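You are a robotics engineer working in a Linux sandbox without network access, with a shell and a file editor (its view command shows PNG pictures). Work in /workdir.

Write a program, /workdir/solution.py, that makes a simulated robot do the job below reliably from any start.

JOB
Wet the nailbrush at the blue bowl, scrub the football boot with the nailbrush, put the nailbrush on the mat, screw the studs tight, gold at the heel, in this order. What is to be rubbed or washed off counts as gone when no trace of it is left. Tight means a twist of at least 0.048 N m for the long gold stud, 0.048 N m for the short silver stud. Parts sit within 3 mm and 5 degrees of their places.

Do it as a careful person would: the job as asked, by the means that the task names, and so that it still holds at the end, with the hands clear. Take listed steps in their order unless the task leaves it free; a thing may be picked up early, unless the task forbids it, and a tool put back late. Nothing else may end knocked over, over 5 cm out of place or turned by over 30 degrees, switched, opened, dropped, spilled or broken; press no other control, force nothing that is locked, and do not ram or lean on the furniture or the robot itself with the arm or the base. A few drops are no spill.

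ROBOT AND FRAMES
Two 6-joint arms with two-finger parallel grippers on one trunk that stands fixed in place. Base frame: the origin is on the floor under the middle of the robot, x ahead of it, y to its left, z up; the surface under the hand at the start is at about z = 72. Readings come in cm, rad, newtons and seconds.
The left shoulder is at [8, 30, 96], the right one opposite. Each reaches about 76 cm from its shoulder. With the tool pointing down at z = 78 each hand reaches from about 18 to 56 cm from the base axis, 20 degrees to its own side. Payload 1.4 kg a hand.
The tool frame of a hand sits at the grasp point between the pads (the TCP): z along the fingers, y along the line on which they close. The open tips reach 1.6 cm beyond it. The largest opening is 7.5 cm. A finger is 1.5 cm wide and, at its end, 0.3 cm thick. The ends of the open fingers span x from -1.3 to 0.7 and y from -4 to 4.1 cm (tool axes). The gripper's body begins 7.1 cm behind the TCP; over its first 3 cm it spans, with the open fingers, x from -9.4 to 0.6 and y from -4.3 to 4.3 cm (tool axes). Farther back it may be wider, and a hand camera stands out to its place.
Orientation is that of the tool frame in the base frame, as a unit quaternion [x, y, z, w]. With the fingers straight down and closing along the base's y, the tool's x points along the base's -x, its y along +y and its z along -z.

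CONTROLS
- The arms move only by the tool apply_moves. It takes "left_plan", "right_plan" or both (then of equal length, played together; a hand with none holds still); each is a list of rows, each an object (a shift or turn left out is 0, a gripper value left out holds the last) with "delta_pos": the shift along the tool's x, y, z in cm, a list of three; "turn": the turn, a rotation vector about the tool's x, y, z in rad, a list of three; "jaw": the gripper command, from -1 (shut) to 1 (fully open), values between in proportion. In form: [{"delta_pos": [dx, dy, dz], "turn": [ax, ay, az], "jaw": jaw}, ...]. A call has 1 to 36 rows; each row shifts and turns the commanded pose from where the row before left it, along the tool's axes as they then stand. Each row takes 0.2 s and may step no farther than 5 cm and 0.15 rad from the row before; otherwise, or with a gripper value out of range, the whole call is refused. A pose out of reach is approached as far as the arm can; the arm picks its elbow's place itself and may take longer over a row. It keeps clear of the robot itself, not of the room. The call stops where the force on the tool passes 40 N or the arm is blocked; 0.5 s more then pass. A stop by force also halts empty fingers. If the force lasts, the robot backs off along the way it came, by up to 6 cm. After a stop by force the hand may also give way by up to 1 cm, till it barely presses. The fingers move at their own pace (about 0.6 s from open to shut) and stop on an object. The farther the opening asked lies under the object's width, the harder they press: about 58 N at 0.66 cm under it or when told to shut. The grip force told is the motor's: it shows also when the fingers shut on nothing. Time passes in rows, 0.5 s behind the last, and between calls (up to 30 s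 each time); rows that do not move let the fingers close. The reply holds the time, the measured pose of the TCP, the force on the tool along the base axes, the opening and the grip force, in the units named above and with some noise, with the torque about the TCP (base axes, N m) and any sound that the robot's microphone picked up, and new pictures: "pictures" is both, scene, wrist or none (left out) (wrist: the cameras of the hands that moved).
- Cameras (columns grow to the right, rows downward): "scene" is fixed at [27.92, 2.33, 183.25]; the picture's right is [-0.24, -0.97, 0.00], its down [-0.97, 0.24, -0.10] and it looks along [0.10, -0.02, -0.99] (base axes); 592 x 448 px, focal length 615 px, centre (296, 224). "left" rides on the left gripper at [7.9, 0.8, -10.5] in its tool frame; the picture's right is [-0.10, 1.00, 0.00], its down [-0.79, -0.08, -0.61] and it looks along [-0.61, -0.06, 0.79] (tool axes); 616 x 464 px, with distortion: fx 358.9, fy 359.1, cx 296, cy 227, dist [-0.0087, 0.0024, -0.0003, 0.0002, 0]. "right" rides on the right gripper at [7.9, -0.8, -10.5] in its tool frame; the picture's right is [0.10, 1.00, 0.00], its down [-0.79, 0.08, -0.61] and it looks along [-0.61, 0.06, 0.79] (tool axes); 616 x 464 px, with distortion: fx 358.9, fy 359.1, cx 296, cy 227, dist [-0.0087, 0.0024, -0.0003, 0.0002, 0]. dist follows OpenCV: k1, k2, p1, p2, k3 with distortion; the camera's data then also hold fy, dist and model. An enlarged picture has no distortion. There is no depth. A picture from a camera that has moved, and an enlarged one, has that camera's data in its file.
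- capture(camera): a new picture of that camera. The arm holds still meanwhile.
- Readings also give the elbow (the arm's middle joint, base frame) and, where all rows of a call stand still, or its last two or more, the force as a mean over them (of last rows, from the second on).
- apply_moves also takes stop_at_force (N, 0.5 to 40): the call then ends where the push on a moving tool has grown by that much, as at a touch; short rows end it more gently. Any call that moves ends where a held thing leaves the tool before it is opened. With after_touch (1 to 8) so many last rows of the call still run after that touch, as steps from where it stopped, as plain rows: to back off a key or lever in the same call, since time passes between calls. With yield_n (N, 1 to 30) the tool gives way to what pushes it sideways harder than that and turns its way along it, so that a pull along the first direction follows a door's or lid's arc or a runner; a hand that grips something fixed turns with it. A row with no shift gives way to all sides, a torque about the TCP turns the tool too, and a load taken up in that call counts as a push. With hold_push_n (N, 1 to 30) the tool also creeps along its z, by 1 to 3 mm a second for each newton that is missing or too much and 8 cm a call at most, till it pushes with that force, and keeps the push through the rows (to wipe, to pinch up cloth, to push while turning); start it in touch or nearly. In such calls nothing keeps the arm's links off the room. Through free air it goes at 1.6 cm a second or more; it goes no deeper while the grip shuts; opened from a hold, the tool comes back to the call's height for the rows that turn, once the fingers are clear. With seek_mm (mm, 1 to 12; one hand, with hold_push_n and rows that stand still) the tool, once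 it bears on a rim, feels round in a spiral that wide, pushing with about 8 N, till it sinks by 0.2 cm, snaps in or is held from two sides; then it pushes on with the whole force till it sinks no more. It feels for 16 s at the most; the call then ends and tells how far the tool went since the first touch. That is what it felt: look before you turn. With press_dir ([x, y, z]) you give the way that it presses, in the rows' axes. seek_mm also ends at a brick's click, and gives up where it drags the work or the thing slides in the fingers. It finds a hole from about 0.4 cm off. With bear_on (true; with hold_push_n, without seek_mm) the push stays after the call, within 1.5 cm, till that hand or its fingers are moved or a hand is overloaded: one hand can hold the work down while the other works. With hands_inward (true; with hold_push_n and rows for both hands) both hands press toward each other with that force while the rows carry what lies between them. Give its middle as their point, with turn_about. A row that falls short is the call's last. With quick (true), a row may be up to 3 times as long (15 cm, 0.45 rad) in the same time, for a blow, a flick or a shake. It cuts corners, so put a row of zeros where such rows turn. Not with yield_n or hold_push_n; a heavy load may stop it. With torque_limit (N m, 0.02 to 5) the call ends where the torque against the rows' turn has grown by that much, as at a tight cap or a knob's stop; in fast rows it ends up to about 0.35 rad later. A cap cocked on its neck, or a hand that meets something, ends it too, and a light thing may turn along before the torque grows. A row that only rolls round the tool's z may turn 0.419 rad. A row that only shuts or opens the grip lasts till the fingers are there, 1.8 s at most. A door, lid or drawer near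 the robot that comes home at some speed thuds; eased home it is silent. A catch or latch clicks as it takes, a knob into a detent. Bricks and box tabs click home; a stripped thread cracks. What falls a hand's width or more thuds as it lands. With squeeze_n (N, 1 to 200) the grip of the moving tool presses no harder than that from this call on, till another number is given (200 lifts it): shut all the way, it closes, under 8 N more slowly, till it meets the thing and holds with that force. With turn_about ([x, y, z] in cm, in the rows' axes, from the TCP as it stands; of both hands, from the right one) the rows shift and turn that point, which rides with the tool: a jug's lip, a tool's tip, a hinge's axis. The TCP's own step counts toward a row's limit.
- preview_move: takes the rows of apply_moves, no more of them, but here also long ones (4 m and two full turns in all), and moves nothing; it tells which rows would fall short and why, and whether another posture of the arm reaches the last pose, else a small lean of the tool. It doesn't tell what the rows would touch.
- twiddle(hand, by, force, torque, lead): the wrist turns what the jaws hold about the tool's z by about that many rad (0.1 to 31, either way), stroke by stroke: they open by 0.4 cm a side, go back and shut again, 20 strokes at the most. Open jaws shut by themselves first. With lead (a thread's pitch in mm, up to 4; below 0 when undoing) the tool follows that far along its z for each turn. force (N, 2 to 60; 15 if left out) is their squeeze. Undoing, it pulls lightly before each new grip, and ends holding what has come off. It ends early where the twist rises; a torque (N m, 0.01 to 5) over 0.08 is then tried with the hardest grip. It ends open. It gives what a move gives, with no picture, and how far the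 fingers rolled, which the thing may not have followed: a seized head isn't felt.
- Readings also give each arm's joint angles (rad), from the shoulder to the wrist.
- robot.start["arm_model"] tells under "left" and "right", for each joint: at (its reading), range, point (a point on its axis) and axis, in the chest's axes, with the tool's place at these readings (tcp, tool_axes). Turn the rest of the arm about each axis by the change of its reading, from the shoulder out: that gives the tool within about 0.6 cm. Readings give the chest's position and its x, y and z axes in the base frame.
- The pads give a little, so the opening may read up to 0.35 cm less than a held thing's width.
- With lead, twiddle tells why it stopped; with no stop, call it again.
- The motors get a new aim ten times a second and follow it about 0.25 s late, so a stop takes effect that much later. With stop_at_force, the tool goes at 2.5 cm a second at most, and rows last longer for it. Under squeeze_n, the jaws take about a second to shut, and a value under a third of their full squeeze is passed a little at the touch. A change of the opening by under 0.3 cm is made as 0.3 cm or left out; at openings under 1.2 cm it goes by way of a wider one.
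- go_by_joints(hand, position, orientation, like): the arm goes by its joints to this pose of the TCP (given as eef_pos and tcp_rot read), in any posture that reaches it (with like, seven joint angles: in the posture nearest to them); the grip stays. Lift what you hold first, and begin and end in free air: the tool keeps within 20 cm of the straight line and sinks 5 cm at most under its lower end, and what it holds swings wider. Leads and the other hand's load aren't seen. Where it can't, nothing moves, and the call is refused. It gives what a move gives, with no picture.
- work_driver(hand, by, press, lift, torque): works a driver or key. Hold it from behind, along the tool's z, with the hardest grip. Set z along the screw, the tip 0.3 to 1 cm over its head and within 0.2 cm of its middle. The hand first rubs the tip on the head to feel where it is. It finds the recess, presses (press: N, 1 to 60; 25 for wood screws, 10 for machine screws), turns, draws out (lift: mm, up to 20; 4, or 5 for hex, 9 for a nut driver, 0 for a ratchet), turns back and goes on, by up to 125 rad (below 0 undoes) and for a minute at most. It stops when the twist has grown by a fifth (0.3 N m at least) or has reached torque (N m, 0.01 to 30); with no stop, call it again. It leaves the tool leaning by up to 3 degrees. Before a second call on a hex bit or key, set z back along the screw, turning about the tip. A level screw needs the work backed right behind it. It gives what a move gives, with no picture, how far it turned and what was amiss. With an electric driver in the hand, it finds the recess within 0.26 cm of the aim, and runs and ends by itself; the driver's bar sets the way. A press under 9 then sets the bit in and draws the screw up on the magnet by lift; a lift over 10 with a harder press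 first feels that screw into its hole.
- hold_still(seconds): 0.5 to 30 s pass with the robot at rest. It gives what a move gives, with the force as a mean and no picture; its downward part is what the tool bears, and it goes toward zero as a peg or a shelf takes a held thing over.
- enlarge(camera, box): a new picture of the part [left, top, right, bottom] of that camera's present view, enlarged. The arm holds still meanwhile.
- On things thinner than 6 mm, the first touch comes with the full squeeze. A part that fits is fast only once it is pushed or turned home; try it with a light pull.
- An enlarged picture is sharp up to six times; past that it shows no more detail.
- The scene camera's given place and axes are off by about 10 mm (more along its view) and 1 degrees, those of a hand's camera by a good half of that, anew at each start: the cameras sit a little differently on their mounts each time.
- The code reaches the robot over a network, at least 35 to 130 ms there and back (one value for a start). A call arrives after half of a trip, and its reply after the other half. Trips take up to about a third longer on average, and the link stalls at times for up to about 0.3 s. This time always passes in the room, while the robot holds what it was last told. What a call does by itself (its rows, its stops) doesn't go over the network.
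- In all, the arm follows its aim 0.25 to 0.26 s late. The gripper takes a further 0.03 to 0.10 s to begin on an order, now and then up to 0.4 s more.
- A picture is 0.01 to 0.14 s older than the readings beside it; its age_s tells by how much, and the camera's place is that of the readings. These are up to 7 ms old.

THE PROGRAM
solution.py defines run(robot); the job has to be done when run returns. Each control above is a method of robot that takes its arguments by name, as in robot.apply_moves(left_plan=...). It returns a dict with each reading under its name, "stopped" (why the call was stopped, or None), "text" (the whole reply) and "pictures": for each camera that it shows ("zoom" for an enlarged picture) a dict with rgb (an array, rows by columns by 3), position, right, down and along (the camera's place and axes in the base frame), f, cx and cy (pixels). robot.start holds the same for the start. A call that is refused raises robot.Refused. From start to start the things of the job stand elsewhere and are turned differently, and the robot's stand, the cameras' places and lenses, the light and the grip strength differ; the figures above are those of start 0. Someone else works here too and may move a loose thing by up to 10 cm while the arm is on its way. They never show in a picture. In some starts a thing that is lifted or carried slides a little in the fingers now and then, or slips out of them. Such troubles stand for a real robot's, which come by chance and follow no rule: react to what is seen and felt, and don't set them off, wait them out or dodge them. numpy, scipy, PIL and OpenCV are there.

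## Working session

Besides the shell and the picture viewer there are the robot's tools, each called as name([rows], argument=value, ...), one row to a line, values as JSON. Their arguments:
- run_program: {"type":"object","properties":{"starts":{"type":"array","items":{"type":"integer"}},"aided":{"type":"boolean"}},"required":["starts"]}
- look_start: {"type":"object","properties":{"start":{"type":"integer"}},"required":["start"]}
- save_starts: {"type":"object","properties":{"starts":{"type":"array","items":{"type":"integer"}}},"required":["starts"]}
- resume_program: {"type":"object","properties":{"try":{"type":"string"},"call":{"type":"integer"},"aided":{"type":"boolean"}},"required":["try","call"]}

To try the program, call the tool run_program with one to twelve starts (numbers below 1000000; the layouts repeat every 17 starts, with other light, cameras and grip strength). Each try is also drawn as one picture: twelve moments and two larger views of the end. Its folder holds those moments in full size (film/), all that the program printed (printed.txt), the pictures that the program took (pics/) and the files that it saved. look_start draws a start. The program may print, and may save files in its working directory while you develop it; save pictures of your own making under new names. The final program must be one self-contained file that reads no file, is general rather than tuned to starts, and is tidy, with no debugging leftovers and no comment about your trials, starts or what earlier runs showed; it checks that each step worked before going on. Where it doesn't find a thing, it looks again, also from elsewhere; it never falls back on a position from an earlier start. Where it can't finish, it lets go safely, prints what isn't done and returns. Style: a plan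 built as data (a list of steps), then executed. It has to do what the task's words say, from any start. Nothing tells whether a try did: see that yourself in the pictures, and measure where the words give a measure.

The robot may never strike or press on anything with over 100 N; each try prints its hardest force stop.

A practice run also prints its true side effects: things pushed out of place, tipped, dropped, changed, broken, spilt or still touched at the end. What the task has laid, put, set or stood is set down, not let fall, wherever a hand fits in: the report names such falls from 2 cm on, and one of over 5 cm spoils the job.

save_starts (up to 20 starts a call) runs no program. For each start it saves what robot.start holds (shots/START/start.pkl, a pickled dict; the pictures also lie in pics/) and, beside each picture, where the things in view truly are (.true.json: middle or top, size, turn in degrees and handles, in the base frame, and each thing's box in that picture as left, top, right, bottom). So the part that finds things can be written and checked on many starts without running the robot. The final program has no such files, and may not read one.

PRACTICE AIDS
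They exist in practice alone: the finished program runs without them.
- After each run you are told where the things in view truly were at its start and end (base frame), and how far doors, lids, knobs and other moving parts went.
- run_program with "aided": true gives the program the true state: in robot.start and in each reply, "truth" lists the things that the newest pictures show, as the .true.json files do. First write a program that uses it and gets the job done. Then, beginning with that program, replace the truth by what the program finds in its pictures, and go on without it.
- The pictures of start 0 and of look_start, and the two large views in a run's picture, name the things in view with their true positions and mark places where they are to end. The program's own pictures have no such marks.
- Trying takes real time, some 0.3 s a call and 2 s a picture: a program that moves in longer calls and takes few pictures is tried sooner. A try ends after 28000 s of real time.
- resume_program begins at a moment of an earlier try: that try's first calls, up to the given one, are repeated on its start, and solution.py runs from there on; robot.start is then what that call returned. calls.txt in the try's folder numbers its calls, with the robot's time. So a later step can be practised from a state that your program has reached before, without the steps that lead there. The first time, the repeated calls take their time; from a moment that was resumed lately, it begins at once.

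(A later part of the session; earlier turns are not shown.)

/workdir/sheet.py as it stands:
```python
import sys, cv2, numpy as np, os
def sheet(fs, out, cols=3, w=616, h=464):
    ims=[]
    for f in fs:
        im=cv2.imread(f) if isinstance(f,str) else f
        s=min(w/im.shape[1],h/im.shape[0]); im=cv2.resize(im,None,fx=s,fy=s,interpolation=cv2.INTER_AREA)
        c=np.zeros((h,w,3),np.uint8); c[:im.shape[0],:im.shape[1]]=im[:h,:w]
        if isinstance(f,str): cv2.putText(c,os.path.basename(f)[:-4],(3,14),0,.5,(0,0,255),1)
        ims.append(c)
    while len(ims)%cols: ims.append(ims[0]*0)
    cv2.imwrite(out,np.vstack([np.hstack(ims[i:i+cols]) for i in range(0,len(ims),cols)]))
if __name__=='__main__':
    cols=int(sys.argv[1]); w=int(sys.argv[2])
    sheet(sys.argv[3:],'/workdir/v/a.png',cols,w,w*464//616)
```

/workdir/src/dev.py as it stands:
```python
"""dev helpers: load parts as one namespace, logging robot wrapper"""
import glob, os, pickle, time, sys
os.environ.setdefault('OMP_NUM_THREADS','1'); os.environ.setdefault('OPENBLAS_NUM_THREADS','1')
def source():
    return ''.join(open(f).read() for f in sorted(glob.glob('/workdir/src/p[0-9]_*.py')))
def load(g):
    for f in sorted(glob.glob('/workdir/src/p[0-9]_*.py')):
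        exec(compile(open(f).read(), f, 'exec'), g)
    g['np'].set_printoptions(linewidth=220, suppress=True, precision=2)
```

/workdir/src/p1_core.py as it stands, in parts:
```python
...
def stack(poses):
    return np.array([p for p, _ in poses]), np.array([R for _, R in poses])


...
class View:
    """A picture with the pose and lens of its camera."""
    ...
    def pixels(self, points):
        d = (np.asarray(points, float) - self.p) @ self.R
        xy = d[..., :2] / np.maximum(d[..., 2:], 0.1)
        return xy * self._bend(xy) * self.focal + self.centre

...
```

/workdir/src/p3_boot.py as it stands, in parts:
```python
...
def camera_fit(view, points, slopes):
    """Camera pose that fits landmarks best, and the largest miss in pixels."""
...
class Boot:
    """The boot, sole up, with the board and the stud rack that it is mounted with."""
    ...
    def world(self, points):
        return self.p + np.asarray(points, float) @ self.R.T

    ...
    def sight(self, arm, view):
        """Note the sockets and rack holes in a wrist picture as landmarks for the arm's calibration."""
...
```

run_program(starts=[15,11], aided=true)

```text
start 15: the program crashed; ended at 84 s after 77 calls; force stops 0; side effects: none; picture: runs/007_start15/film.png
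truly, at the start (base frame, cm): nailbrush middle [29.7, -15.2, 74.1], turned -66.0 degrees; blue bowl middle [54.0, -19.3, 74.5], turned 116.0 degrees; football boot middle [45.0, 19.0, 82.0], turned -90.0 degrees; mat top [31.5, -15.0, 72.3], turned -90.0 degrees; long gold stud middle [37.1, 33.0, 74.1], turned -173.0 degrees; long gold stud middle [28.9, 21.8, 73.8], turned -104.0 degrees; short silver stud middle [41.4, 36.9, 73.9], turned 136.0 degrees; short silver stud middle [36.1, 24.2, 73.9], turned -71.0 degrees; short silver stud middle [37.1, 14.2, 73.9], turned 88.0 degrees; short silver stud middle [31.6, 3.7, 73.9], turned -28.0 degrees; iron shoe last middle [45.0, 19.0, 79.0], turned -90.0 degrees; small green work board middle [40.0, 19.0, 72.9], turned -90.0 degrees; leaflet middle [75.9, 8.5, 85.3], turned -90.0 degrees; leaflet middle [75.9, 53.5, 85.3], turned -90.0 degrees
truly, at the end (base frame, cm): nailbrush middle [29.7, -15.2, 74.1], turned -66.0 degrees; blue bowl middle [54.0, -19.3, 74.5], turned 116.0 degrees; football boot middle [45.0, 19.0, 82.0], turned -90.0 degrees; mat top [31.5, -15.0, 72.3], turned -90.0 degrees; long gold stud middle [37.1, 33.0, 74.1], turned -173.0 degrees; long gold stud middle [28.9, 21.8, 73.8], turned -104.0 degrees; short silver stud middle [41.4, 36.9, 73.9], turned 136.0 degrees; short silver stud middle [36.1, 24.2, 73.9], turned -71.0 degrees; short silver stud middle [37.1, 14.2, 73.9], turned 88.0 degrees; short silver stud middle [31.6, 3.7, 73.9], turned -28.0 degrees; iron shoe last middle [45.0, 19.0, 79.0], turned -90.0 degrees; small green work board middle [40.0, 19.0, 72.9], turned -90.0 degrees; leaflet middle [75.9, 8.5, 85.3], turned -90.0 degrees
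  0.2  0.5  1.9] [ 0.3  9.3 18.7  9.8  7.5  6.4]
step 1 [-0.3  0.2  4.  -0.1  0.1 -0. ] [ 2.1 10.6 16.2 11.4  8.9  7.9]
step 1 [ 0.   0.3  3.5  2.2 -0.  -0. ] [ 3.5 11.9 14.2 10.6 10.4  9.4]
step 1 [ 1.1  0.1  1.8  1.8 -0.1  0. ] [ 3.9 13.3 13.9 10.3 12.  10.9]
step 1 [ 0.2  0.3 -0.1  0.8 -0.1  1. ] [ 5.2 14.5 15.5 11.1 13.6 11.3]
step 1 [2.6 2.  0.8 4.  6.6 0.1] [ 4.1 14.  16.2  8.5  8.5 12.7]
step 1 [ 1.7  1.2 -0.2  0.4  0.2 -0.1] [ 3.9 14.3 17.8  9.7  9.8 14.3]
step 1 [-0.8  0.1  4.8 -0.2  0.4 -0.1] [ 6.3 15.7 14.5 11.4 10.9 15.9]
step -1 [-20.2   1.   -5.8  -0.  -12.3  -4.9] [ -3.6 -15.3  -9.7 -18.6  -6.8  -9.2]
step -1 [ 1.1 -0.6  0.3 -7.6  0.3 -0. ] [ -6.2 -16.2 -11.5 -12.5  -8.6 -10.7]
step -1 [-3.7  0.5 -4.   0.1 -4.  -0. ] [ -4.  -18.1  -9.1 -14.1  -6.1 -12.1]
step -1 [ 0.6 -0.3 -0.2 -4.5 -0.4 -1.9] [ -6.1 -19.3 -10.4 -11.1  -7.2 -11.7]
step -1 [-0.4 -0.3 -0.2 -0.   0.2 -0.1] [ -7.2 -20.5 -11.7 -12.6  -8.9 -13.2]
step -1 [-2.9 -0.9 -0.8 -0.1  0.  -3. ] [ -5.8 -21.1 -12.4 -14.  -10.4 -11.6]
step -1 [-3.7 -1.6  0.3  0.  -2.2 -4. ] [ -3.6 -21.  -14.2 -15.6  -9.7  -9.2]
step -1 [-2.2 -4.5 -4.4  0.2 -4.9 -0. ] [ -2.9 -18.  -11.3 -17.3  -6.3 -10.7]
step -1 [-0.1 -0.3 -4.3 -0.1  0.1 -1. ] [ -4.3 -19.2  -8.5 -18.7  -7.9 -11.2]
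step -1 [-0.7 -0.3 -0.4 -0.2 -0.1  0. ] [ -5.1 -20.4  -9.5 -20.   -9.2 -12.7]
step -1 [-0.1  0.4 -4.9 -0.1  0.  -2. ] [ -6.5 -22.2  -6.2 -21.4 -10.7 -12.2]
step -1 [-7.2 -3.6 -1.  -0.5 -7.8 -4. ] [ -0.8 -20.2  -6.7 -22.4  -4.4  -9.7]
step -1 [-0.6  0.3 -1.2  0.5 -1.7 -1.1] [ -1.7 -21.9  -7.  -24.4  -4.2 -10.1]
step -1 [ 0.4 -1.8  0.7 -3.6  1.8 -2. ] [ -3.6 -21.7  -9.1 -22.3  -7.4  -9.6]
Traceback (most recent call last):
  File "solution.py", line 24, in run
    L.line((np.array([36,6,101.]),attitude(0,0)),rest=2)
    ~~~~~~^^^^^^^^^^^^^^^^^^^^^^^^^^^^^^^^^^^^^^^^^^^^^^
  File "/workdir/src/p2_arm.py", line 170, in line
    return self.follow(between(self.pose(), pose, step, turn, about), **options)
           ~~~~~~~~~~~^^^^^^^^^^^^^^^^^^^^^^^^^^^^^^^^^^^^^^^^^^^^^^^^^^^^^^^^^^
  File "/workdir/src/p2_arm.py", line 166, in follow
    aims = self.aims(poses)
  File "/workdir/src/p2_arm.py", line 156, in aims
    raise Trouble(f"the {self.side} arm cannot reach there")
<run_path>.Trouble: the left arm cannot reach there

start 11: the program ran to its end; ended at 105 s after 93 calls; force stops 0; side effects: none; picture: runs/007_start11/film.png
truly, at the start (base frame, cm): nailbrush middle [34.8, -30.1, 74.1], turned 14.0 degrees; blue bowl middle [51.3, -22.0, 74.5], turned 88.0 degrees; football boot middle [50.0, 9.0, 82.0], turned -90.0 degrees; mat top [36.5, -25.0, 72.3], turned -90.0 degrees; long gold stud middle [29.7, 18.5, 72.9], turned 67.0 degrees; long gold stud middle [33.2, 4.1, 74.1], turned -130.0 degrees; short silver stud middle [40.9, 21.5, 73.9], turned -79.0 degrees; short silver stud middle [39.7, 11.8, 73.8], turned 56.0 degrees; short silver stud middle [42.0, -3.5, 73.9], turned 89.0 degrees; short silver stud middle [37.3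, -10.4, 73.9], turned 137.0 degrees; iron shoe last middle [50.0, 9.0, 79.0], turned -90.0 degrees; small green work board middle [45.0, 9.0, 72.9], turned -90.0 degrees; leaflet middle [80.9, 43.5, 85.3], turned -90.0 degrees
truly, at the end (base frame, cm): nailbrush middle [34.8, -30.1, 74.1], turned 14.0 degrees; blue bowl middle [51.3, -22.0, 74.5], turned 88.0 degrees; football boot middle [50.0, 9.0, 82.0], turned -90.0 degrees; mat top [36.5, -25.0, 72.3], turned -90.0 degrees; long gold stud middle [29.7, 18.5, 72.9], turned 67.0 degrees; long gold stud middle [33.2, 4.1, 74.1], turned -130.0 degrees; short silver stud middle [40.9, 21.5, 73.9], turned -79.0 degrees; short silver stud middle [39.7, 11.8, 73.8], turned 56.0 degrees; short silver stud middle [42.0, -3.5, 73.9], turned 89.0 degrees; short silver stud middle [37.3, -10.4, 73.9], turned 137.0 degrees; iron shoe last middle [50.0, 9.0, 79.0], turned -90.0 degrees; small green work board middle [45.0, 9.0, 72.9], turned -90.0 degrees
 [ 0.06  0.   -0.09] [ 0.71 -0.    0.31]
settle [2.9, 1.9, 1.5, 1.5, 1.3, 1.1] [-0.22 -0.02 -0.2 ] [-0.1   0.02 -0.39]
settle [3.4, 1.0, 1.0, 1.0, 1.1, 0.6] [-0.16  0.15 -0.26] [ 0.11 -0.18  0.47]
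settle [7.0, 2.8, 1.6, 1.7, 0.9, 0.4] [ 0.07  0.69 -0.08] [0.68 0.04 1.18]
settle [2.8, 1.9, 1.2, 1.3, 1.1, 1.0] [-0.27  0.09 -0.04] [-0.01  0.34  0.23]
settle [4.7, 2.8, 1.6, 1.6, 0.4] [0.16 0.15 0.42] [ 0.97 -0.23  0.75]
step 1 [29.6 21.8  6.1 22.6  9.7 10. ] [ 7.4 16.  14.8 13.4 15.4 13.8]
step 1 [0.6 0.8 6.  1.8 3.6 1.9] [ 8.4 16.6 10.3 13.2 13.3 13.5]
step 1 [ 1.3  0.3  9.3 -1.9  0.3  1.9] [ 8.6 17.9  2.4 16.5 14.5 13. ]
step 1 [2.4 0.5 0.5 0.1 1.8 2. ] [ 7.6 18.8  3.5 17.9 14.2 12.5]
step 1 [-1.4  1.9  0.2  2.2 -2.2  0. ] [10.5 18.5  4.8 17.2 18.  14. ]
step 1 [ 1.3  0.2  0.3  2.1  2.3 -0.1] [10.7 19.7  6.1 16.6 17.2 15.5]
step 1 [ 1.9  1.1 -0.2  2.8  3.6  0.1] [10.3 20.1  7.8 15.3 15.1 16.9]
step 1 [ 0.6 -0.6  4.6 -0.1 -0.2  0.1] [11.1 22.2  4.7 16.9 16.8 18.4]
step 1 [ 3.2  2.6  0.2  5.9  3.3 10. ] [ 9.4 21.1  6.  12.5 15.   9.9]
step 1 [1.1 1.6 1.6 0.9 2.  0. ] [ 9.8 21.   5.9 13.1 14.6 11.4]
step 1 [3.4 0.5 0.3 0.  2.2 2. ] [ 7.9 22.   7.1 14.6 13.8 11. ]
step 1 [ 1.8  6.3  0.2  0.5  3.2 -0.1] [ 7.6 17.3  8.5 15.6 12.2 12.5]
step 1 [ 2.7 -0.2  4.4 -0.4  1.3  0.2] [ 6.5 19.   5.5 17.5 12.3 13.9]
step 1 [ 0.2  1.1  1.6  1.2 -1.4  1.9] [ 7.8 19.4  5.4 17.8 15.2 13.4]
step -1 [-21.6  -2.8  -0.9  -0.8  -7.1  -7.1] [ -0.6  -7.8 -23.7 -11.4  -7.7  -9.5]
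step -1 [  0.1   0.7 -10.1  -0.4  -2.1   0.1] [ -2.3 -10.  -15.1 -12.5  -7.1 -11. ]
step -1 [-0.1 -0.1 -0.2 -0.1  0.   0. ] [ -3.7 -11.4 -16.4 -13.9  -8.6 -12.5]
step -1 [-0.3 -0.6 -2.2  0.1  0.2 -2.1] [ -4.9 -12.3 -15.7 -15.6 -10.3 -12. ]
step -1 [-0.3 -0.8 -8.3  0.   0.  -0. ] [ -6.  -13.   -9.  -17.1 -11.8 -13.5]
step -1 [-0.2 -0.1 -0.1 -0.   0.1 -0. ] [ -7.3 -14.4 -10.4 -18.5 -13.4 -15. ]
step -1 [-2.6  0.2  0.  -0.1 -0.6 -3.9] [ -6.2 -16.1 -11.9 -20.  -14.4 -12.6]
step -1 [-1.9 -1.  -0.2 -4.7 -4.9 -0. ] [ -5.8 -16.5 -13.2 -16.8 -10.9 -14.1]
step -1 [-2.1 -0.2 -0.4 -0.2 -1.6 -1.1] [ -5.2 -17.9 -14.3 -18.1 -10.8 -14.5]
step -1 [-0.1  0.1 -0.7  0.2  0.  -0. ] [ -6.6 -19.4 -15.1 -19.8 -12.4 -15.9]
step -1 [ -4.8  -0.4  -0.3  -2.5 -10.5  -8.8] [ -3.3 -20.5 -16.3 -18.8  -3.4  -8.6]
step -1 [ 0.6 -0.1 -0.7 -1.5  1.8  0.1] [ -5.4 -21.9 -17.2 -18.8  -6.6 -10.2]
step -1 [-2.4 -0.4 -1.4 -1.3 -3.4 -2.2] [ -4.5 -23.  -17.2 -19.   -4.7  -9.5]
step -1 [-1.1  0.3 -5.2 -0.3 -0.4 -1.9] [ -4.9 -24.8 -13.6 -20.2  -5.9  -9.1]
```

```bash
cd /workdir && head -22 runs/007_start15/printed.txt; head -22 runs/007_start11/printed.txt; ls runs/007_start11/pics | head -40
```

```text
cal 0 0.15 22 True 5 0.49 [ 0.39 -0.86 -0.56]
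cal 0.55 0.3 22 True 5 0.63 [-0.65  0.74  0.03]
cal 0.5 0.75 25 False 0  [-0.16  0.12 -0.11]
cal 0 0.8 25 False 0  [-0.18 -0.18 -0.17]
cal -0.5 0.7 25 False 0  [-0.03 -0.01  0.03]
cal -0.55 0.25 22 False 0  [-0.12 -0.43  0.15]
cal 0 0.45 22 True 6 0.68 [ 0.12  0.06 -0.12]
calibrated left False 0.68 off [ 0.64 -0.07 -0.1  -0.06  1.1   0.43] shift [-0.22 -0.05 -0.29] cam [-0.81 -0.52  0.38] [0.08 0.18 0.18] lash [0.17 0.07 0.04 0.03 0.08 0.08]
cpu 0.786211239
settle [0.5, 0.7, 0.7, 0.8, 0.4] [-0.04 -0.02  0.02] [-0.13  0.11 -0.2 ]
settle [3.5, 3.1, 3.7, 0.1] [ 0.17 -0.12 -0.28] [-0.39  0.06 -0.38]
settle [1.2, 0.5] [ 0.08  0.05 -0.07] [0.1  0.05 0.03]
settle [1.3, 1.4, 1.7, 1.8, 0.8, 0.7] [ 0.07 -0.11 -0.04] [-0.43 -0.42  0.09]
settle [0.7, 1.1, 0.6, 0.5] [-0.07  0.03 -0.01] [ 0.34 -0.44  0.16]
settle [6.7, 3.6, 1.8, 0.6] [0.   0.62 0.27] [ 0.72 -0.32  0.61]
settle [2.8, 2.9, 2.8, 1.8, 1.9, 0.7] [-0.09  0.04 -0.26] [-0.    0.12  0.16]
settle [1.9, 0.7] [ 0.18 -0.02  0.05] [ 0.03  0.02 -0.  ]
step 1 [28.  15.9  4.7 23.8 25.  26. ] [ 3.7  8.4 16.  21.7 10.9 17.3]
step 1 [1.5 1.8 1.4 6.6 3.2 4. ] [ 3.7  8.  16.  16.6  9.1 14.8]
step 1 [ 0.2  6.3  0.1 12.5 -0.   9. ] [ 4.9  3.3 17.4  5.6 10.7  7.4]
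step 1 [ 2.   0.1 -0.4 -0.4 -0.   3. ] [ 4.4  4.7 19.3  7.4 12.2  5.8]
step 1 [ 5.   0.1  0.1  0.1  7.  -0. ] [ 0.9  6.1 20.6  8.9  6.7  7.3]
cal 0.55 0.3 22 True 6 0.47 [-0.27  0.67 -1.08]
cal 0.5 0.75 25 False 0  [-0.16  0.01 -0.42]
cal 0 0.8 25 False 0  [-0.18  0.08 -0.36]
cal -0.5 0.7 25 True 6 0.64 [ 0.   -0.63 -0.04]
cal -0.55 0.25 22 False 0  [ 0.01 -0.11 -0.06]
cal 0 0.45 22 True 6 0.62 [ 0.09  0.03 -0.18]
calibrated left False 0.62 off [-0.35  0.41  1.92  2.73 -0.01 -1.47] shift [ 1.51 -0.53  0.48] cam [-0.24  0.71  0.41] [-0.25  0.27  0.23] lash [0.17 0.09 0.04 0.03 0.08 0.06]
cpu 0.765710249
settle [4.6, 1.5, 1.2, 1.3, 0.9, 1.5] [-0.04  0.29 -0.36] [0.1  0.02 0.17]
settle [3.2, 3.2, 1.4, 1.1, 1.2, 0.9] [ 0.02  0.01 -0.32] [0.68 0.18 0.79]
settle [1.1, 0.9, 0.4] [ 0.06  0.   -0.09] [ 0.71 -0.    0.31]
settle [2.9, 1.9, 1.5, 1.5, 1.3, 1.1] [-0.22 -0.02 -0.2 ] [-0.1   0.02 -0.39]
settle [3.4, 1.0, 1.0, 1.0, 1.1, 0.6] [-0.16  0.15 -0.26] [ 0.11 -0.18  0.47]
settle [7.0, 2.8, 1.6, 1.7, 0.9, 0.4] [ 0.07  0.69 -0.08] [0.68 0.04 1.18]
settle [2.8, 1.9, 1.2, 1.3, 1.1, 1.0] [-0.27  0.09 -0.04] [-0.01  0.34  0.23]
settle [4.7, 2.8, 1.6, 1.6, 0.4] [0.16 0.15 0.42] [ 0.97 -0.23  0.75]
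step 1 [29.6 21.8  6.1 22.6  9.7 10. ] [ 7.4 16.  14.8 13.4 15.4 13.8]
step 1 [0.6 0.8 6.  1.8 3.6 1.9] [ 8.4 16.6 10.3 13.2 13.3 13.5]
step 1 [ 1.3  0.3  9.3 -1.9  0.3  1.9] [ 8.6 17.9  2.4 16.5 14.5 13. ]
step 1 [2.4 0.5 0.5 0.1 1.8 2. ] [ 7.6 18.8  3.5 17.9 14.2 12.5]
step 1 [-1.4  1.9  0.2  2.2 -2.2  0. ] [10.5 18.5  4.8 17.2 18.  14. ]
step 1 [ 1.3  0.2  0.3  2.1  2.3 -0.1] [10.7 19.7  6.1 16.6 17.2 15.5]
000_left.json
000_left.png
000_right.json
000_right.png
000_scene.json
000_scene.png
004_left.json
004_left.png
007_left.json
007_left.png
009_left.json
009_left.png
011_left.json
011_left.png
014_left.json
014_left.png
016_left.json
016_left.png
110_right.json
110_right.png
111_zoom.json
111_zoom.png
112_zoom.json
112_zoom.png
```

```bash
cd /workdir && python3 sheet.py 3 520 runs/007_start11/pics/{004,007,009,011,014,016}_left.png runs/007_start11/pics/110_right.png runs/007_start11/pics/11[12]_zoom.png
```

```text
(no output)
```

View /workdir/v/a.png

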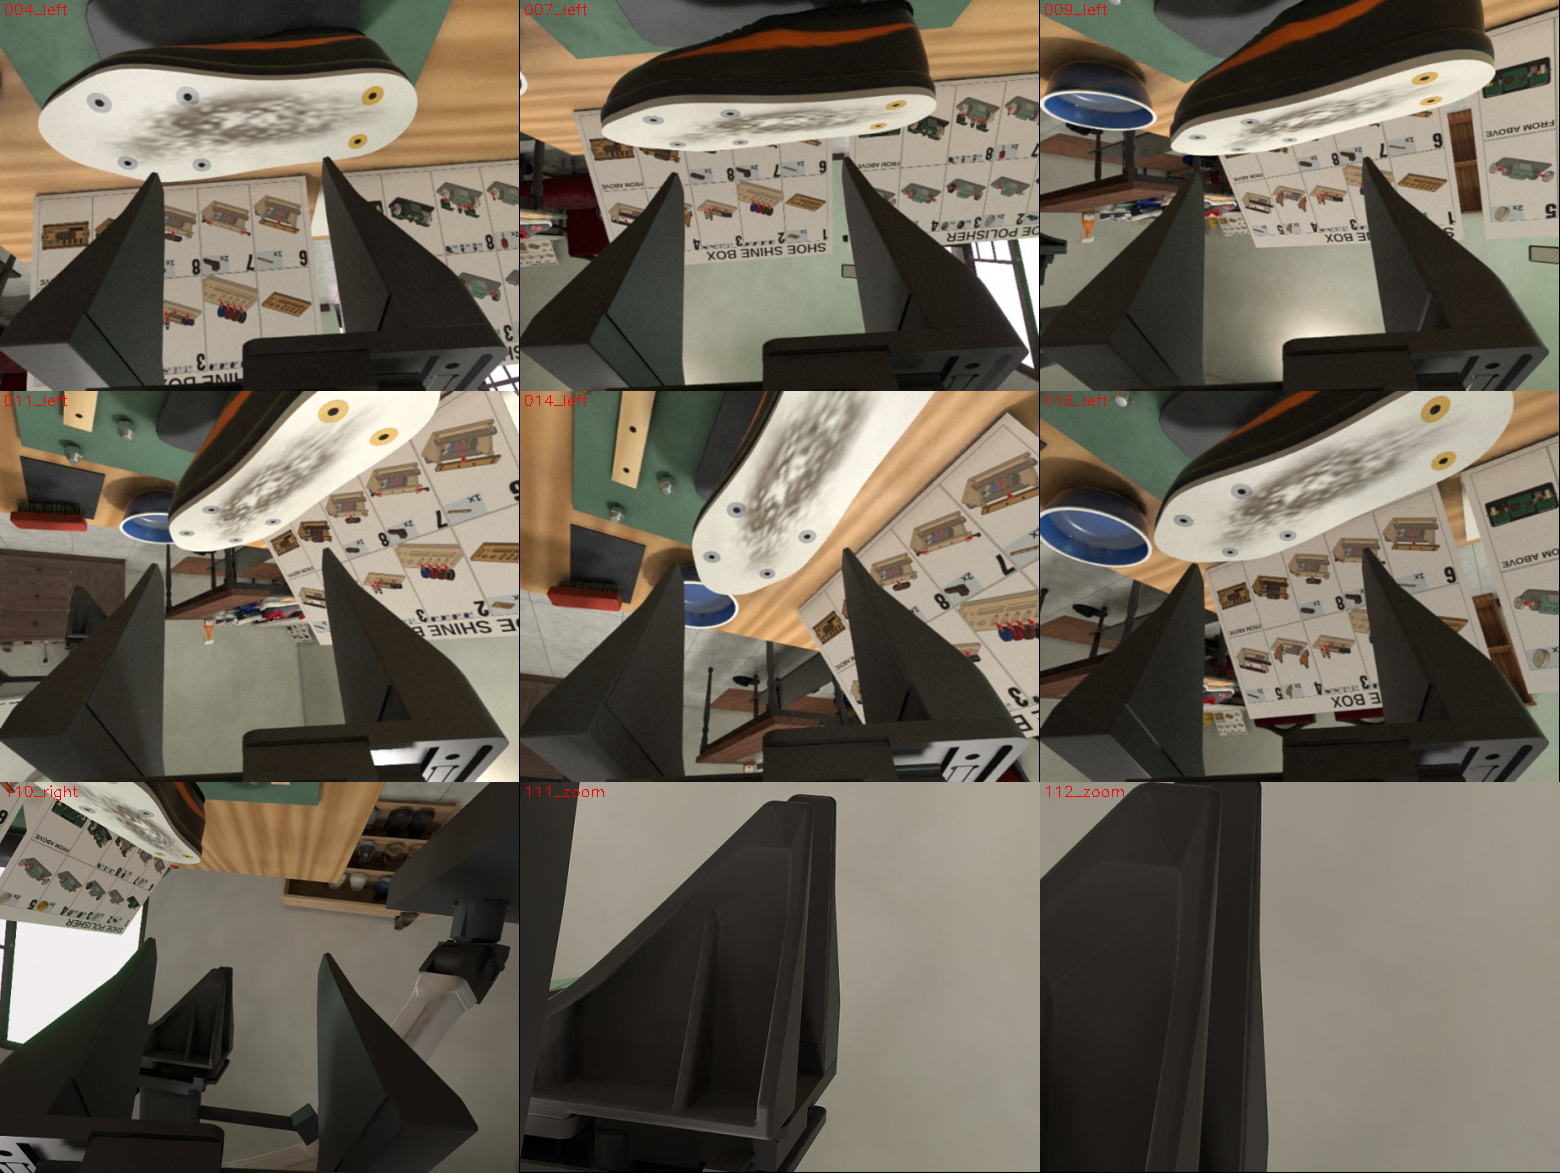

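```bash
cd /workdir && cat > /tmp/g1.py <<'E'
import sys; sys.path.insert(0,'/workdir/src'); sys.path.insert(0,'/workdir')
import dev,pickle,json; dev.load(globals())
from PIL import Image
def pic(f):
    d=json.load(open(f[:-4]+'.json')); d['rgb']=np.array(Image.open(f).convert('RGB')); return d
f='runs/007_start11/pics/004_left.png'
print({k:v for k,v in pic(f).items() if k!='rgb'})
boot=Boot([50,9,86.4],0)
class A: sightings=[]; q=0; sense=0
out=[]
for n in ('004','016','014'):
    v=View(pic(f'runs/007_start11/pics/{n}_left.png')); A.sightings=[]
    ok=boot.sight(A,v); print(ok)
    if not ok: continue
    s=A.sightings[-1]; (v.p,v.R),m=camera_fit(v,s[2],s[3])
    xs,ys=np.meshgrid(np.arange(-8,8,.04),np.arange(-16,16,.04),indexing='ij')
    px=v.pixels(boot.world(np.stack([xs,ys,0*xs],-1))).astype(np.float32)
    im=cv2.remap(v.rgb,px[...,0],px[...,1],cv2.INTER_CUBIC); out.append(im)
    if n=='004':
        m=(im.min(2)>170).astype(np.uint8); m=ndimage.binary_fill_holes(cv2.morphologyEx(m,cv2.MORPH_OPEN,np.ones((5,5))))
        lab,_=ndimage.label(m); m=lab==lab[200,60+30]
        for j in range(0,800,25):
            r=np.nonzero(m[:,j])[0]
            if len(r): print(round(ys[0,j],1),round(xs[r[0],0],2),round(xs[r[-1],0],2))
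Image.fromarray(np.vstack(out)).save('v/a.png')
E
python3 /tmp/g1.py; python3 sheet.py 3 520 shots/{1,2,4,7,12,13}/pics/000_scene.png 2>/dev/null; ls shots/1 shots/1/pics | head -20
```

```text
{'position': [35.13, 7.83, 104.13], 'right': [-0.0019, 0.9996, 0.0262], 'down': [0.5785, -0.0202, 0.8154], 'along': [0.8157, 0.0168, -0.5783], 'f': 358.9, 'cx': 296.0, 'cy': 227.0, 'fy': 359.1, 'dist': [-0.0087, 0.0024, -0.0003, 0.0002, 0], 'model': 'radial', 'age_s': 0.033}
True
-13.0 -1.88 0.92
-12.0 -2.88 2.16
-11.0 -3.48 2.84
-10.0 -3.96 3.4
-9.0 -4.44 4.0
-8.0 -4.84 4.52
-7.0 -5.04 3.68
-6.0 -5.08 4.96
-5.0 -5.0 5.0
-4.0 -4.84 4.96
-3.0 -4.64 4.92
-2.0 -4.4 4.8
-1.0 -4.2 4.72
-0.0 -4.04 4.6
1.0 -3.84 4.4
2.0 -3.72 4.28
3.0 -3.68 4.12
4.0 -3.64 4.04
5.0 -3.64 4.0
6.0 -3.68 3.92
7.0 -3.72 3.88
8.0 -3.76 3.84
9.0 -3.76 3.72
10.0 -3.64 3.6
11.0 -3.36 3.24
12.0 -2.76 2.64
13.0 -1.28 1.16
True
False
shots/1:
pics
start.pkl

shots/1/pics:
000_left.json
000_left.png
000_left.true.json
000_right.json
000_right.png
000_right.true.json
000_scene.json
000_scene.png
000_scene.true.json
```

View /workdir/v/a.png

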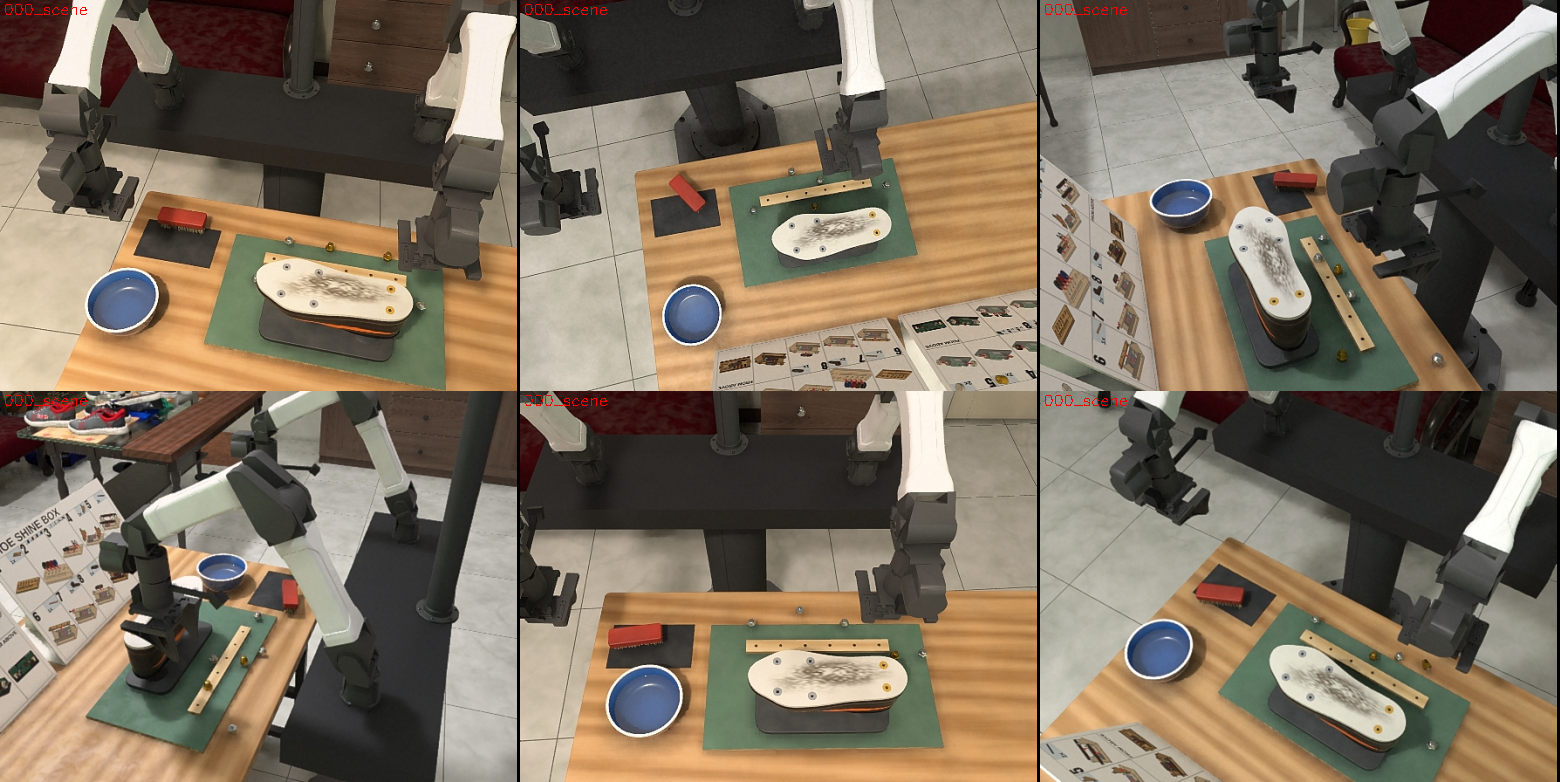

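```bash
cd /workdir && cat > /tmp/g2.py <<'E'
import json,glob,numpy as np,pickle
out={}
for s in range(17):
    T=[]
    for f in glob.glob(f'shots/{s}/pics/*.true.json'):
        d=json.load(open(f)); d=d if isinstance(d,list) else d.get('things',d)
        for t in d:
            if not any(t['name']==u['name'] and t.get('centre')==u.get('centre') for u in T): T.append(t)
    b=[t for t in T if 'boot' in t['name']][0]['centre']
    S=[t for t in T if 'stud' in t['name']]
    if s==0: print(S[0])
    br=[t for t in T if 'brush' in t['name']]; bo=[t for t in T if 'bowl' in t['name']]
    print(s,b[:2],' '.join('%s(%.1f,%.1f,%.1f|%d,%d)'%(t['name'][5].upper() if 'gold' in t['name'] else 's',t['centre'][0]-b[0],t['centre'][1]-b[1],t['centre'][2],t.get('yaw',0),t.get('tilt',0)) for t in S),'| br',[(t['centre'][:2],t['yaw']) for t in br],'bowl',[t['centre'][:2] for t in bo])
    out[s]=T
pickle.dump(out,open('layouts.pkl','wb'))
E
python3 /tmp/g2.py; ls runs/ | head -40
```

```text
{'name': 'long gold stud', 'centre': [40.4, 15.7, 74.1], 'size': [2.0, 1.7, 2.4], 'yaw': -122.0, 'tilt': 0, 'foot_top_z': [72.9, 75.3], 'box': [208, 222, 219, 232]}
0 [50.0, 9.0] G(-9.6,6.7,74.1|-122,0) G(-21.9,-3.7,72.8|9,90) s(-14.2,17.9,73.9|66,0) s(-12.5,2.5,74.3|-39,0) s(-8.5,-4.5,73.9|89,0) s(-7.5,-18.2,73.9|153,0) | br [([37.1, -24.2], 94.0)] bowl [[54.9, -23.9]]
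1 [50.0, 14.0] G(-17.5,10.6,74.1|-175,0) G(-17.5,-1.4,74.1|-98,0) s(-7.3,17.4,73.9|116,0) s(-9.6,7.9,73.9|146,0) s(-17.4,-10.2,73.9|123,0) s(-6.9,-15.1,73.9|108,0) | br [([31.9, -20.1], 90.0)] bowl [[54.4, -24.8]]
2 [60.0, 24.0] G(-17.1,9.0,74.1|57,0) G(-8.6,-1.1,74.1|-152,0) s(-10.8,18.2,73.9|137,0) s(-15.2,1.6,73.9|-148,0) s(-19.2,-5.1,73.0|118,0) s(-10.4,-16.6,73.9|40,0) | br [([42.3, -8.2], 34.0)] bowl [[71.9, -10.8]]
3 [50.0, 14.0] G(-16.5,10.5,73.8|-76,109) G(-9.5,-5.4,74.1|-23,0) s(-14.7,16.7,73.9|-113,0) s(-10.5,5.3,73.9|62,37) s(-14.6,-11.8,73.8|48,41) s(-1.6,-15.2,73.9|-46,0) | br [([38.0, -23.5], 91.0)] bowl [[58.7, -20.3]]
4 [60.0, 19.0] G(-7.8,14.4,74.1|-178,0) G(-15.1,-3.4,74.1|124,0) s(-22.9,19.7,72.8|124,90) s(-14.8,3.2,73.9|110,0) s(-12.5,-7.5,74.3|-22,0) s(-15.8,-13.1,73.9|123,0) | br [([42.9, -14.5], -25.0)] bowl [[70.3, -14.5]]
5 [50.0, 14.0] G(-17.8,10.1,74.1|-54,0) G(-10.2,-5.6,74.1|130,0) s(-13.7,15.4,73.9|139,37) s(-9.7,6.3,73.7|79,90) s(-17.3,-7.2,73.9|-57,0) s(-8.1,-12.6,73.9|-159,0) | br [([35.1, -18.9], 28.0)] bowl [[51.5, -18.5]]
6 [55.0, 14.0] G(-20.0,5.6,72.8|99,90) G(-16.0,-2.3,74.1|87,0) s(-16.7,13.0,73.9|23,0) s(-12.5,2.5,74.3|-39,0) s(-20.2,-7.2,72.9|-121,120) s(-13.6,-16.5,73.9|-140,0) | br [([46.8, -19.3], 119.0)] bowl [[62.5, -22.9]]
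7 [50.0, 19.0] G(-12.5,7.5,74.5|-90,0) G(-16.6,-2.7,74.1|-130,0) s(-21.2,15.4,73.0|55,180) s(-10.0,-1.0,73.9|82,0) s(-19.1,-8.1,73.0|-142,0) s(-13.8,-19.3,73.9|11,0) | br [([31.2, -10.4], -70.0)] bowl [[51.6, -13.8]]
8 [50.0, 9.0] G(-7.9,5.1,74.1|-19,0) G(-16.6,-1.5,74.1|151,0) s(-19.5,8.4,73.0|116,0) s(-16.3,3.5,73.9|63,0) s(-19.2,-10.6,73.0|59,0) s(-15.6,-13.0,73.9|67,0) | br [([33.8, -25.6], 159.0)] bowl [[53.2, -28.6]]
9 [60.0, 14.0] G(-16.9,5.2,74.1|49,0) G(-19.1,-2.1,73.2|-125,0) s(-17.8,17.0,73.9|104,0) s(-15.3,0.3,73.7|96,90) s(-8.0,-5.0,73.9|109,0) s(-17.6,-12.5,73.9|-145,0) | br [([49.9, -21.1], -95.0)] bowl [[67.5, -19.1]]
10 [60.0, 9.0] G(-20.6,7.0,72.8|-117,90) G(-8.4,-4.7,74.1|-42,0) s(-22.6,21.5,72.8|27,90) s(-8.3,2.3,73.9|140,0) s(-17.1,-8.0,73.9|-115,0) s(-11.7,-16.5,73.9|60,0) | br [([44.0, -20.1], -69.0)] bowl [[58.6, -23.8]]
11 [50.0, 9.0] G(-20.3,9.5,72.9|67,109) G(-16.8,-4.9,74.1|-130,0) s(-9.1,12.5,73.9|-79,0) s(-10.3,2.8,73.8|56,44) s(-8.0,-12.5,73.9|89,0) s(-12.7,-19.4,73.9|137,0) | br [([34.8, -30.1], 14.0)] bowl [[51.3, -22.0]]
12 [55.0, 19.0] G(-10.0,15.3,74.1|-12,0) G(-9.3,-1.9,74.1|75,0) s(-10.5,21.1,73.9|-133,0) s(-17.6,5.9,73.9|-94,0) s(-21.3,-3.2,73.0|-149,180) s(-17.7,-13.5,73.9|50,0) | br [([40.7, -17.7], -82.0)] bowl [[55.0, -13.6]]
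13 [60.0, 19.0] G(-20.6,11.0,72.8|-42,90) G(-15.9,0.9,74.1|154,0) s(-5.4,18.9,73.9|-127,0) s(-19.3,5.3,73.0|68,0) s(-8.4,-4.6,73.9|113,0) s(-16.9,-14.0,73.9|136,0) | br [([49.6, -16.2], 115.0)] bowl [[68.0, -17.5]]
14 [55.0, 14.0] G(-14.2,15.4,74.0|-104,36) G(-21.5,-2.7,72.8|46,90) s(-16.0,18.7,73.9|-49,0) s(-19.2,7.2,73.0|-46,0) s(-17.2,-4.7,73.9|-30,0) s(-15.9,-12.5,73.9|-9,0) | br [([40.6, -24.5], 84.0)] bowl [[62.1, -21.0]]
15 [45.0, 19.0] G(-7.9,14.0,74.1|-173,0) G(-16.1,2.8,73.8|-104,109) s(-3.6,17.9,73.9|136,0) s(-8.9,5.2,73.9|-71,0) s(-7.9,-4.8,73.9|88,0) s(-13.4,-15.3,73.9|-28,36) | br [([29.7, -15.2], -66.0)] bowl [[54.0, -19.3]]
16 [50.0, 19.0] G(-12.5,7.5,74.5|-90,0) G(-8.8,-0.7,73.8|-117,109) s(-19.5,10.2,73.0|-74,0) s(-17.9,2.7,73.9|23,0) s(-15.4,-3.8,73.9|133,0) s(-9.9,-11.9,73.9|-108,0) | br [([32.6, -16.1], -132.0)] bowl [[56.5, -16.1]]
002_start0
003_start0
004_start0
004_start11
004_start17
005_start0
005_start20
005_start21
005_start22
005_start23
005_start24
005_start27
005_start28
005_start29
005_start31
005_start32
005_start33
006_start11
006_start15
007_start11
007_start15
```

```bash
cd /workdir && cat > /tmp/g3.py <<'E'
import sys; sys.path.insert(0,'/workdir/src'); sys.path.insert(0,'/workdir')
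import pickle,glob,numpy as np,cv2
from PIL import Image
ims=[]
for f in sorted(glob.glob('runs/005_start*/log.pkl')):
    L=pickle.load(open(f,'rb'))
    for tag,hand,p,R,r in L:
        if isinstance(tag,tuple) and tag[0]=='stud' and 'zoom' in r.get('pictures',{}):
            t=tag[1]
            if t['tilt']>0 or len(ims)<6:
                im=cv2.resize(r['pictures']['zoom']['rgb'],(308,231),interpolation=cv2.INTER_AREA)
                cv2.putText(im,f"{f[14:-8]} {t['name'][5:11]} {t['yaw']} {t['tilt']}",(2,12),0,.45,(255,0,0),1); ims.append(im)
print(len(ims))
ims=ims[:25]
while len(ims)%5: ims.append(0*ims[0])
Image.fromarray(np.vstack([np.hstack(ims[i:i+5]) for i in range(0,len(ims),5)])).save('v/a.png')
E
python3 /tmp/g3.py
```

```text
44
```

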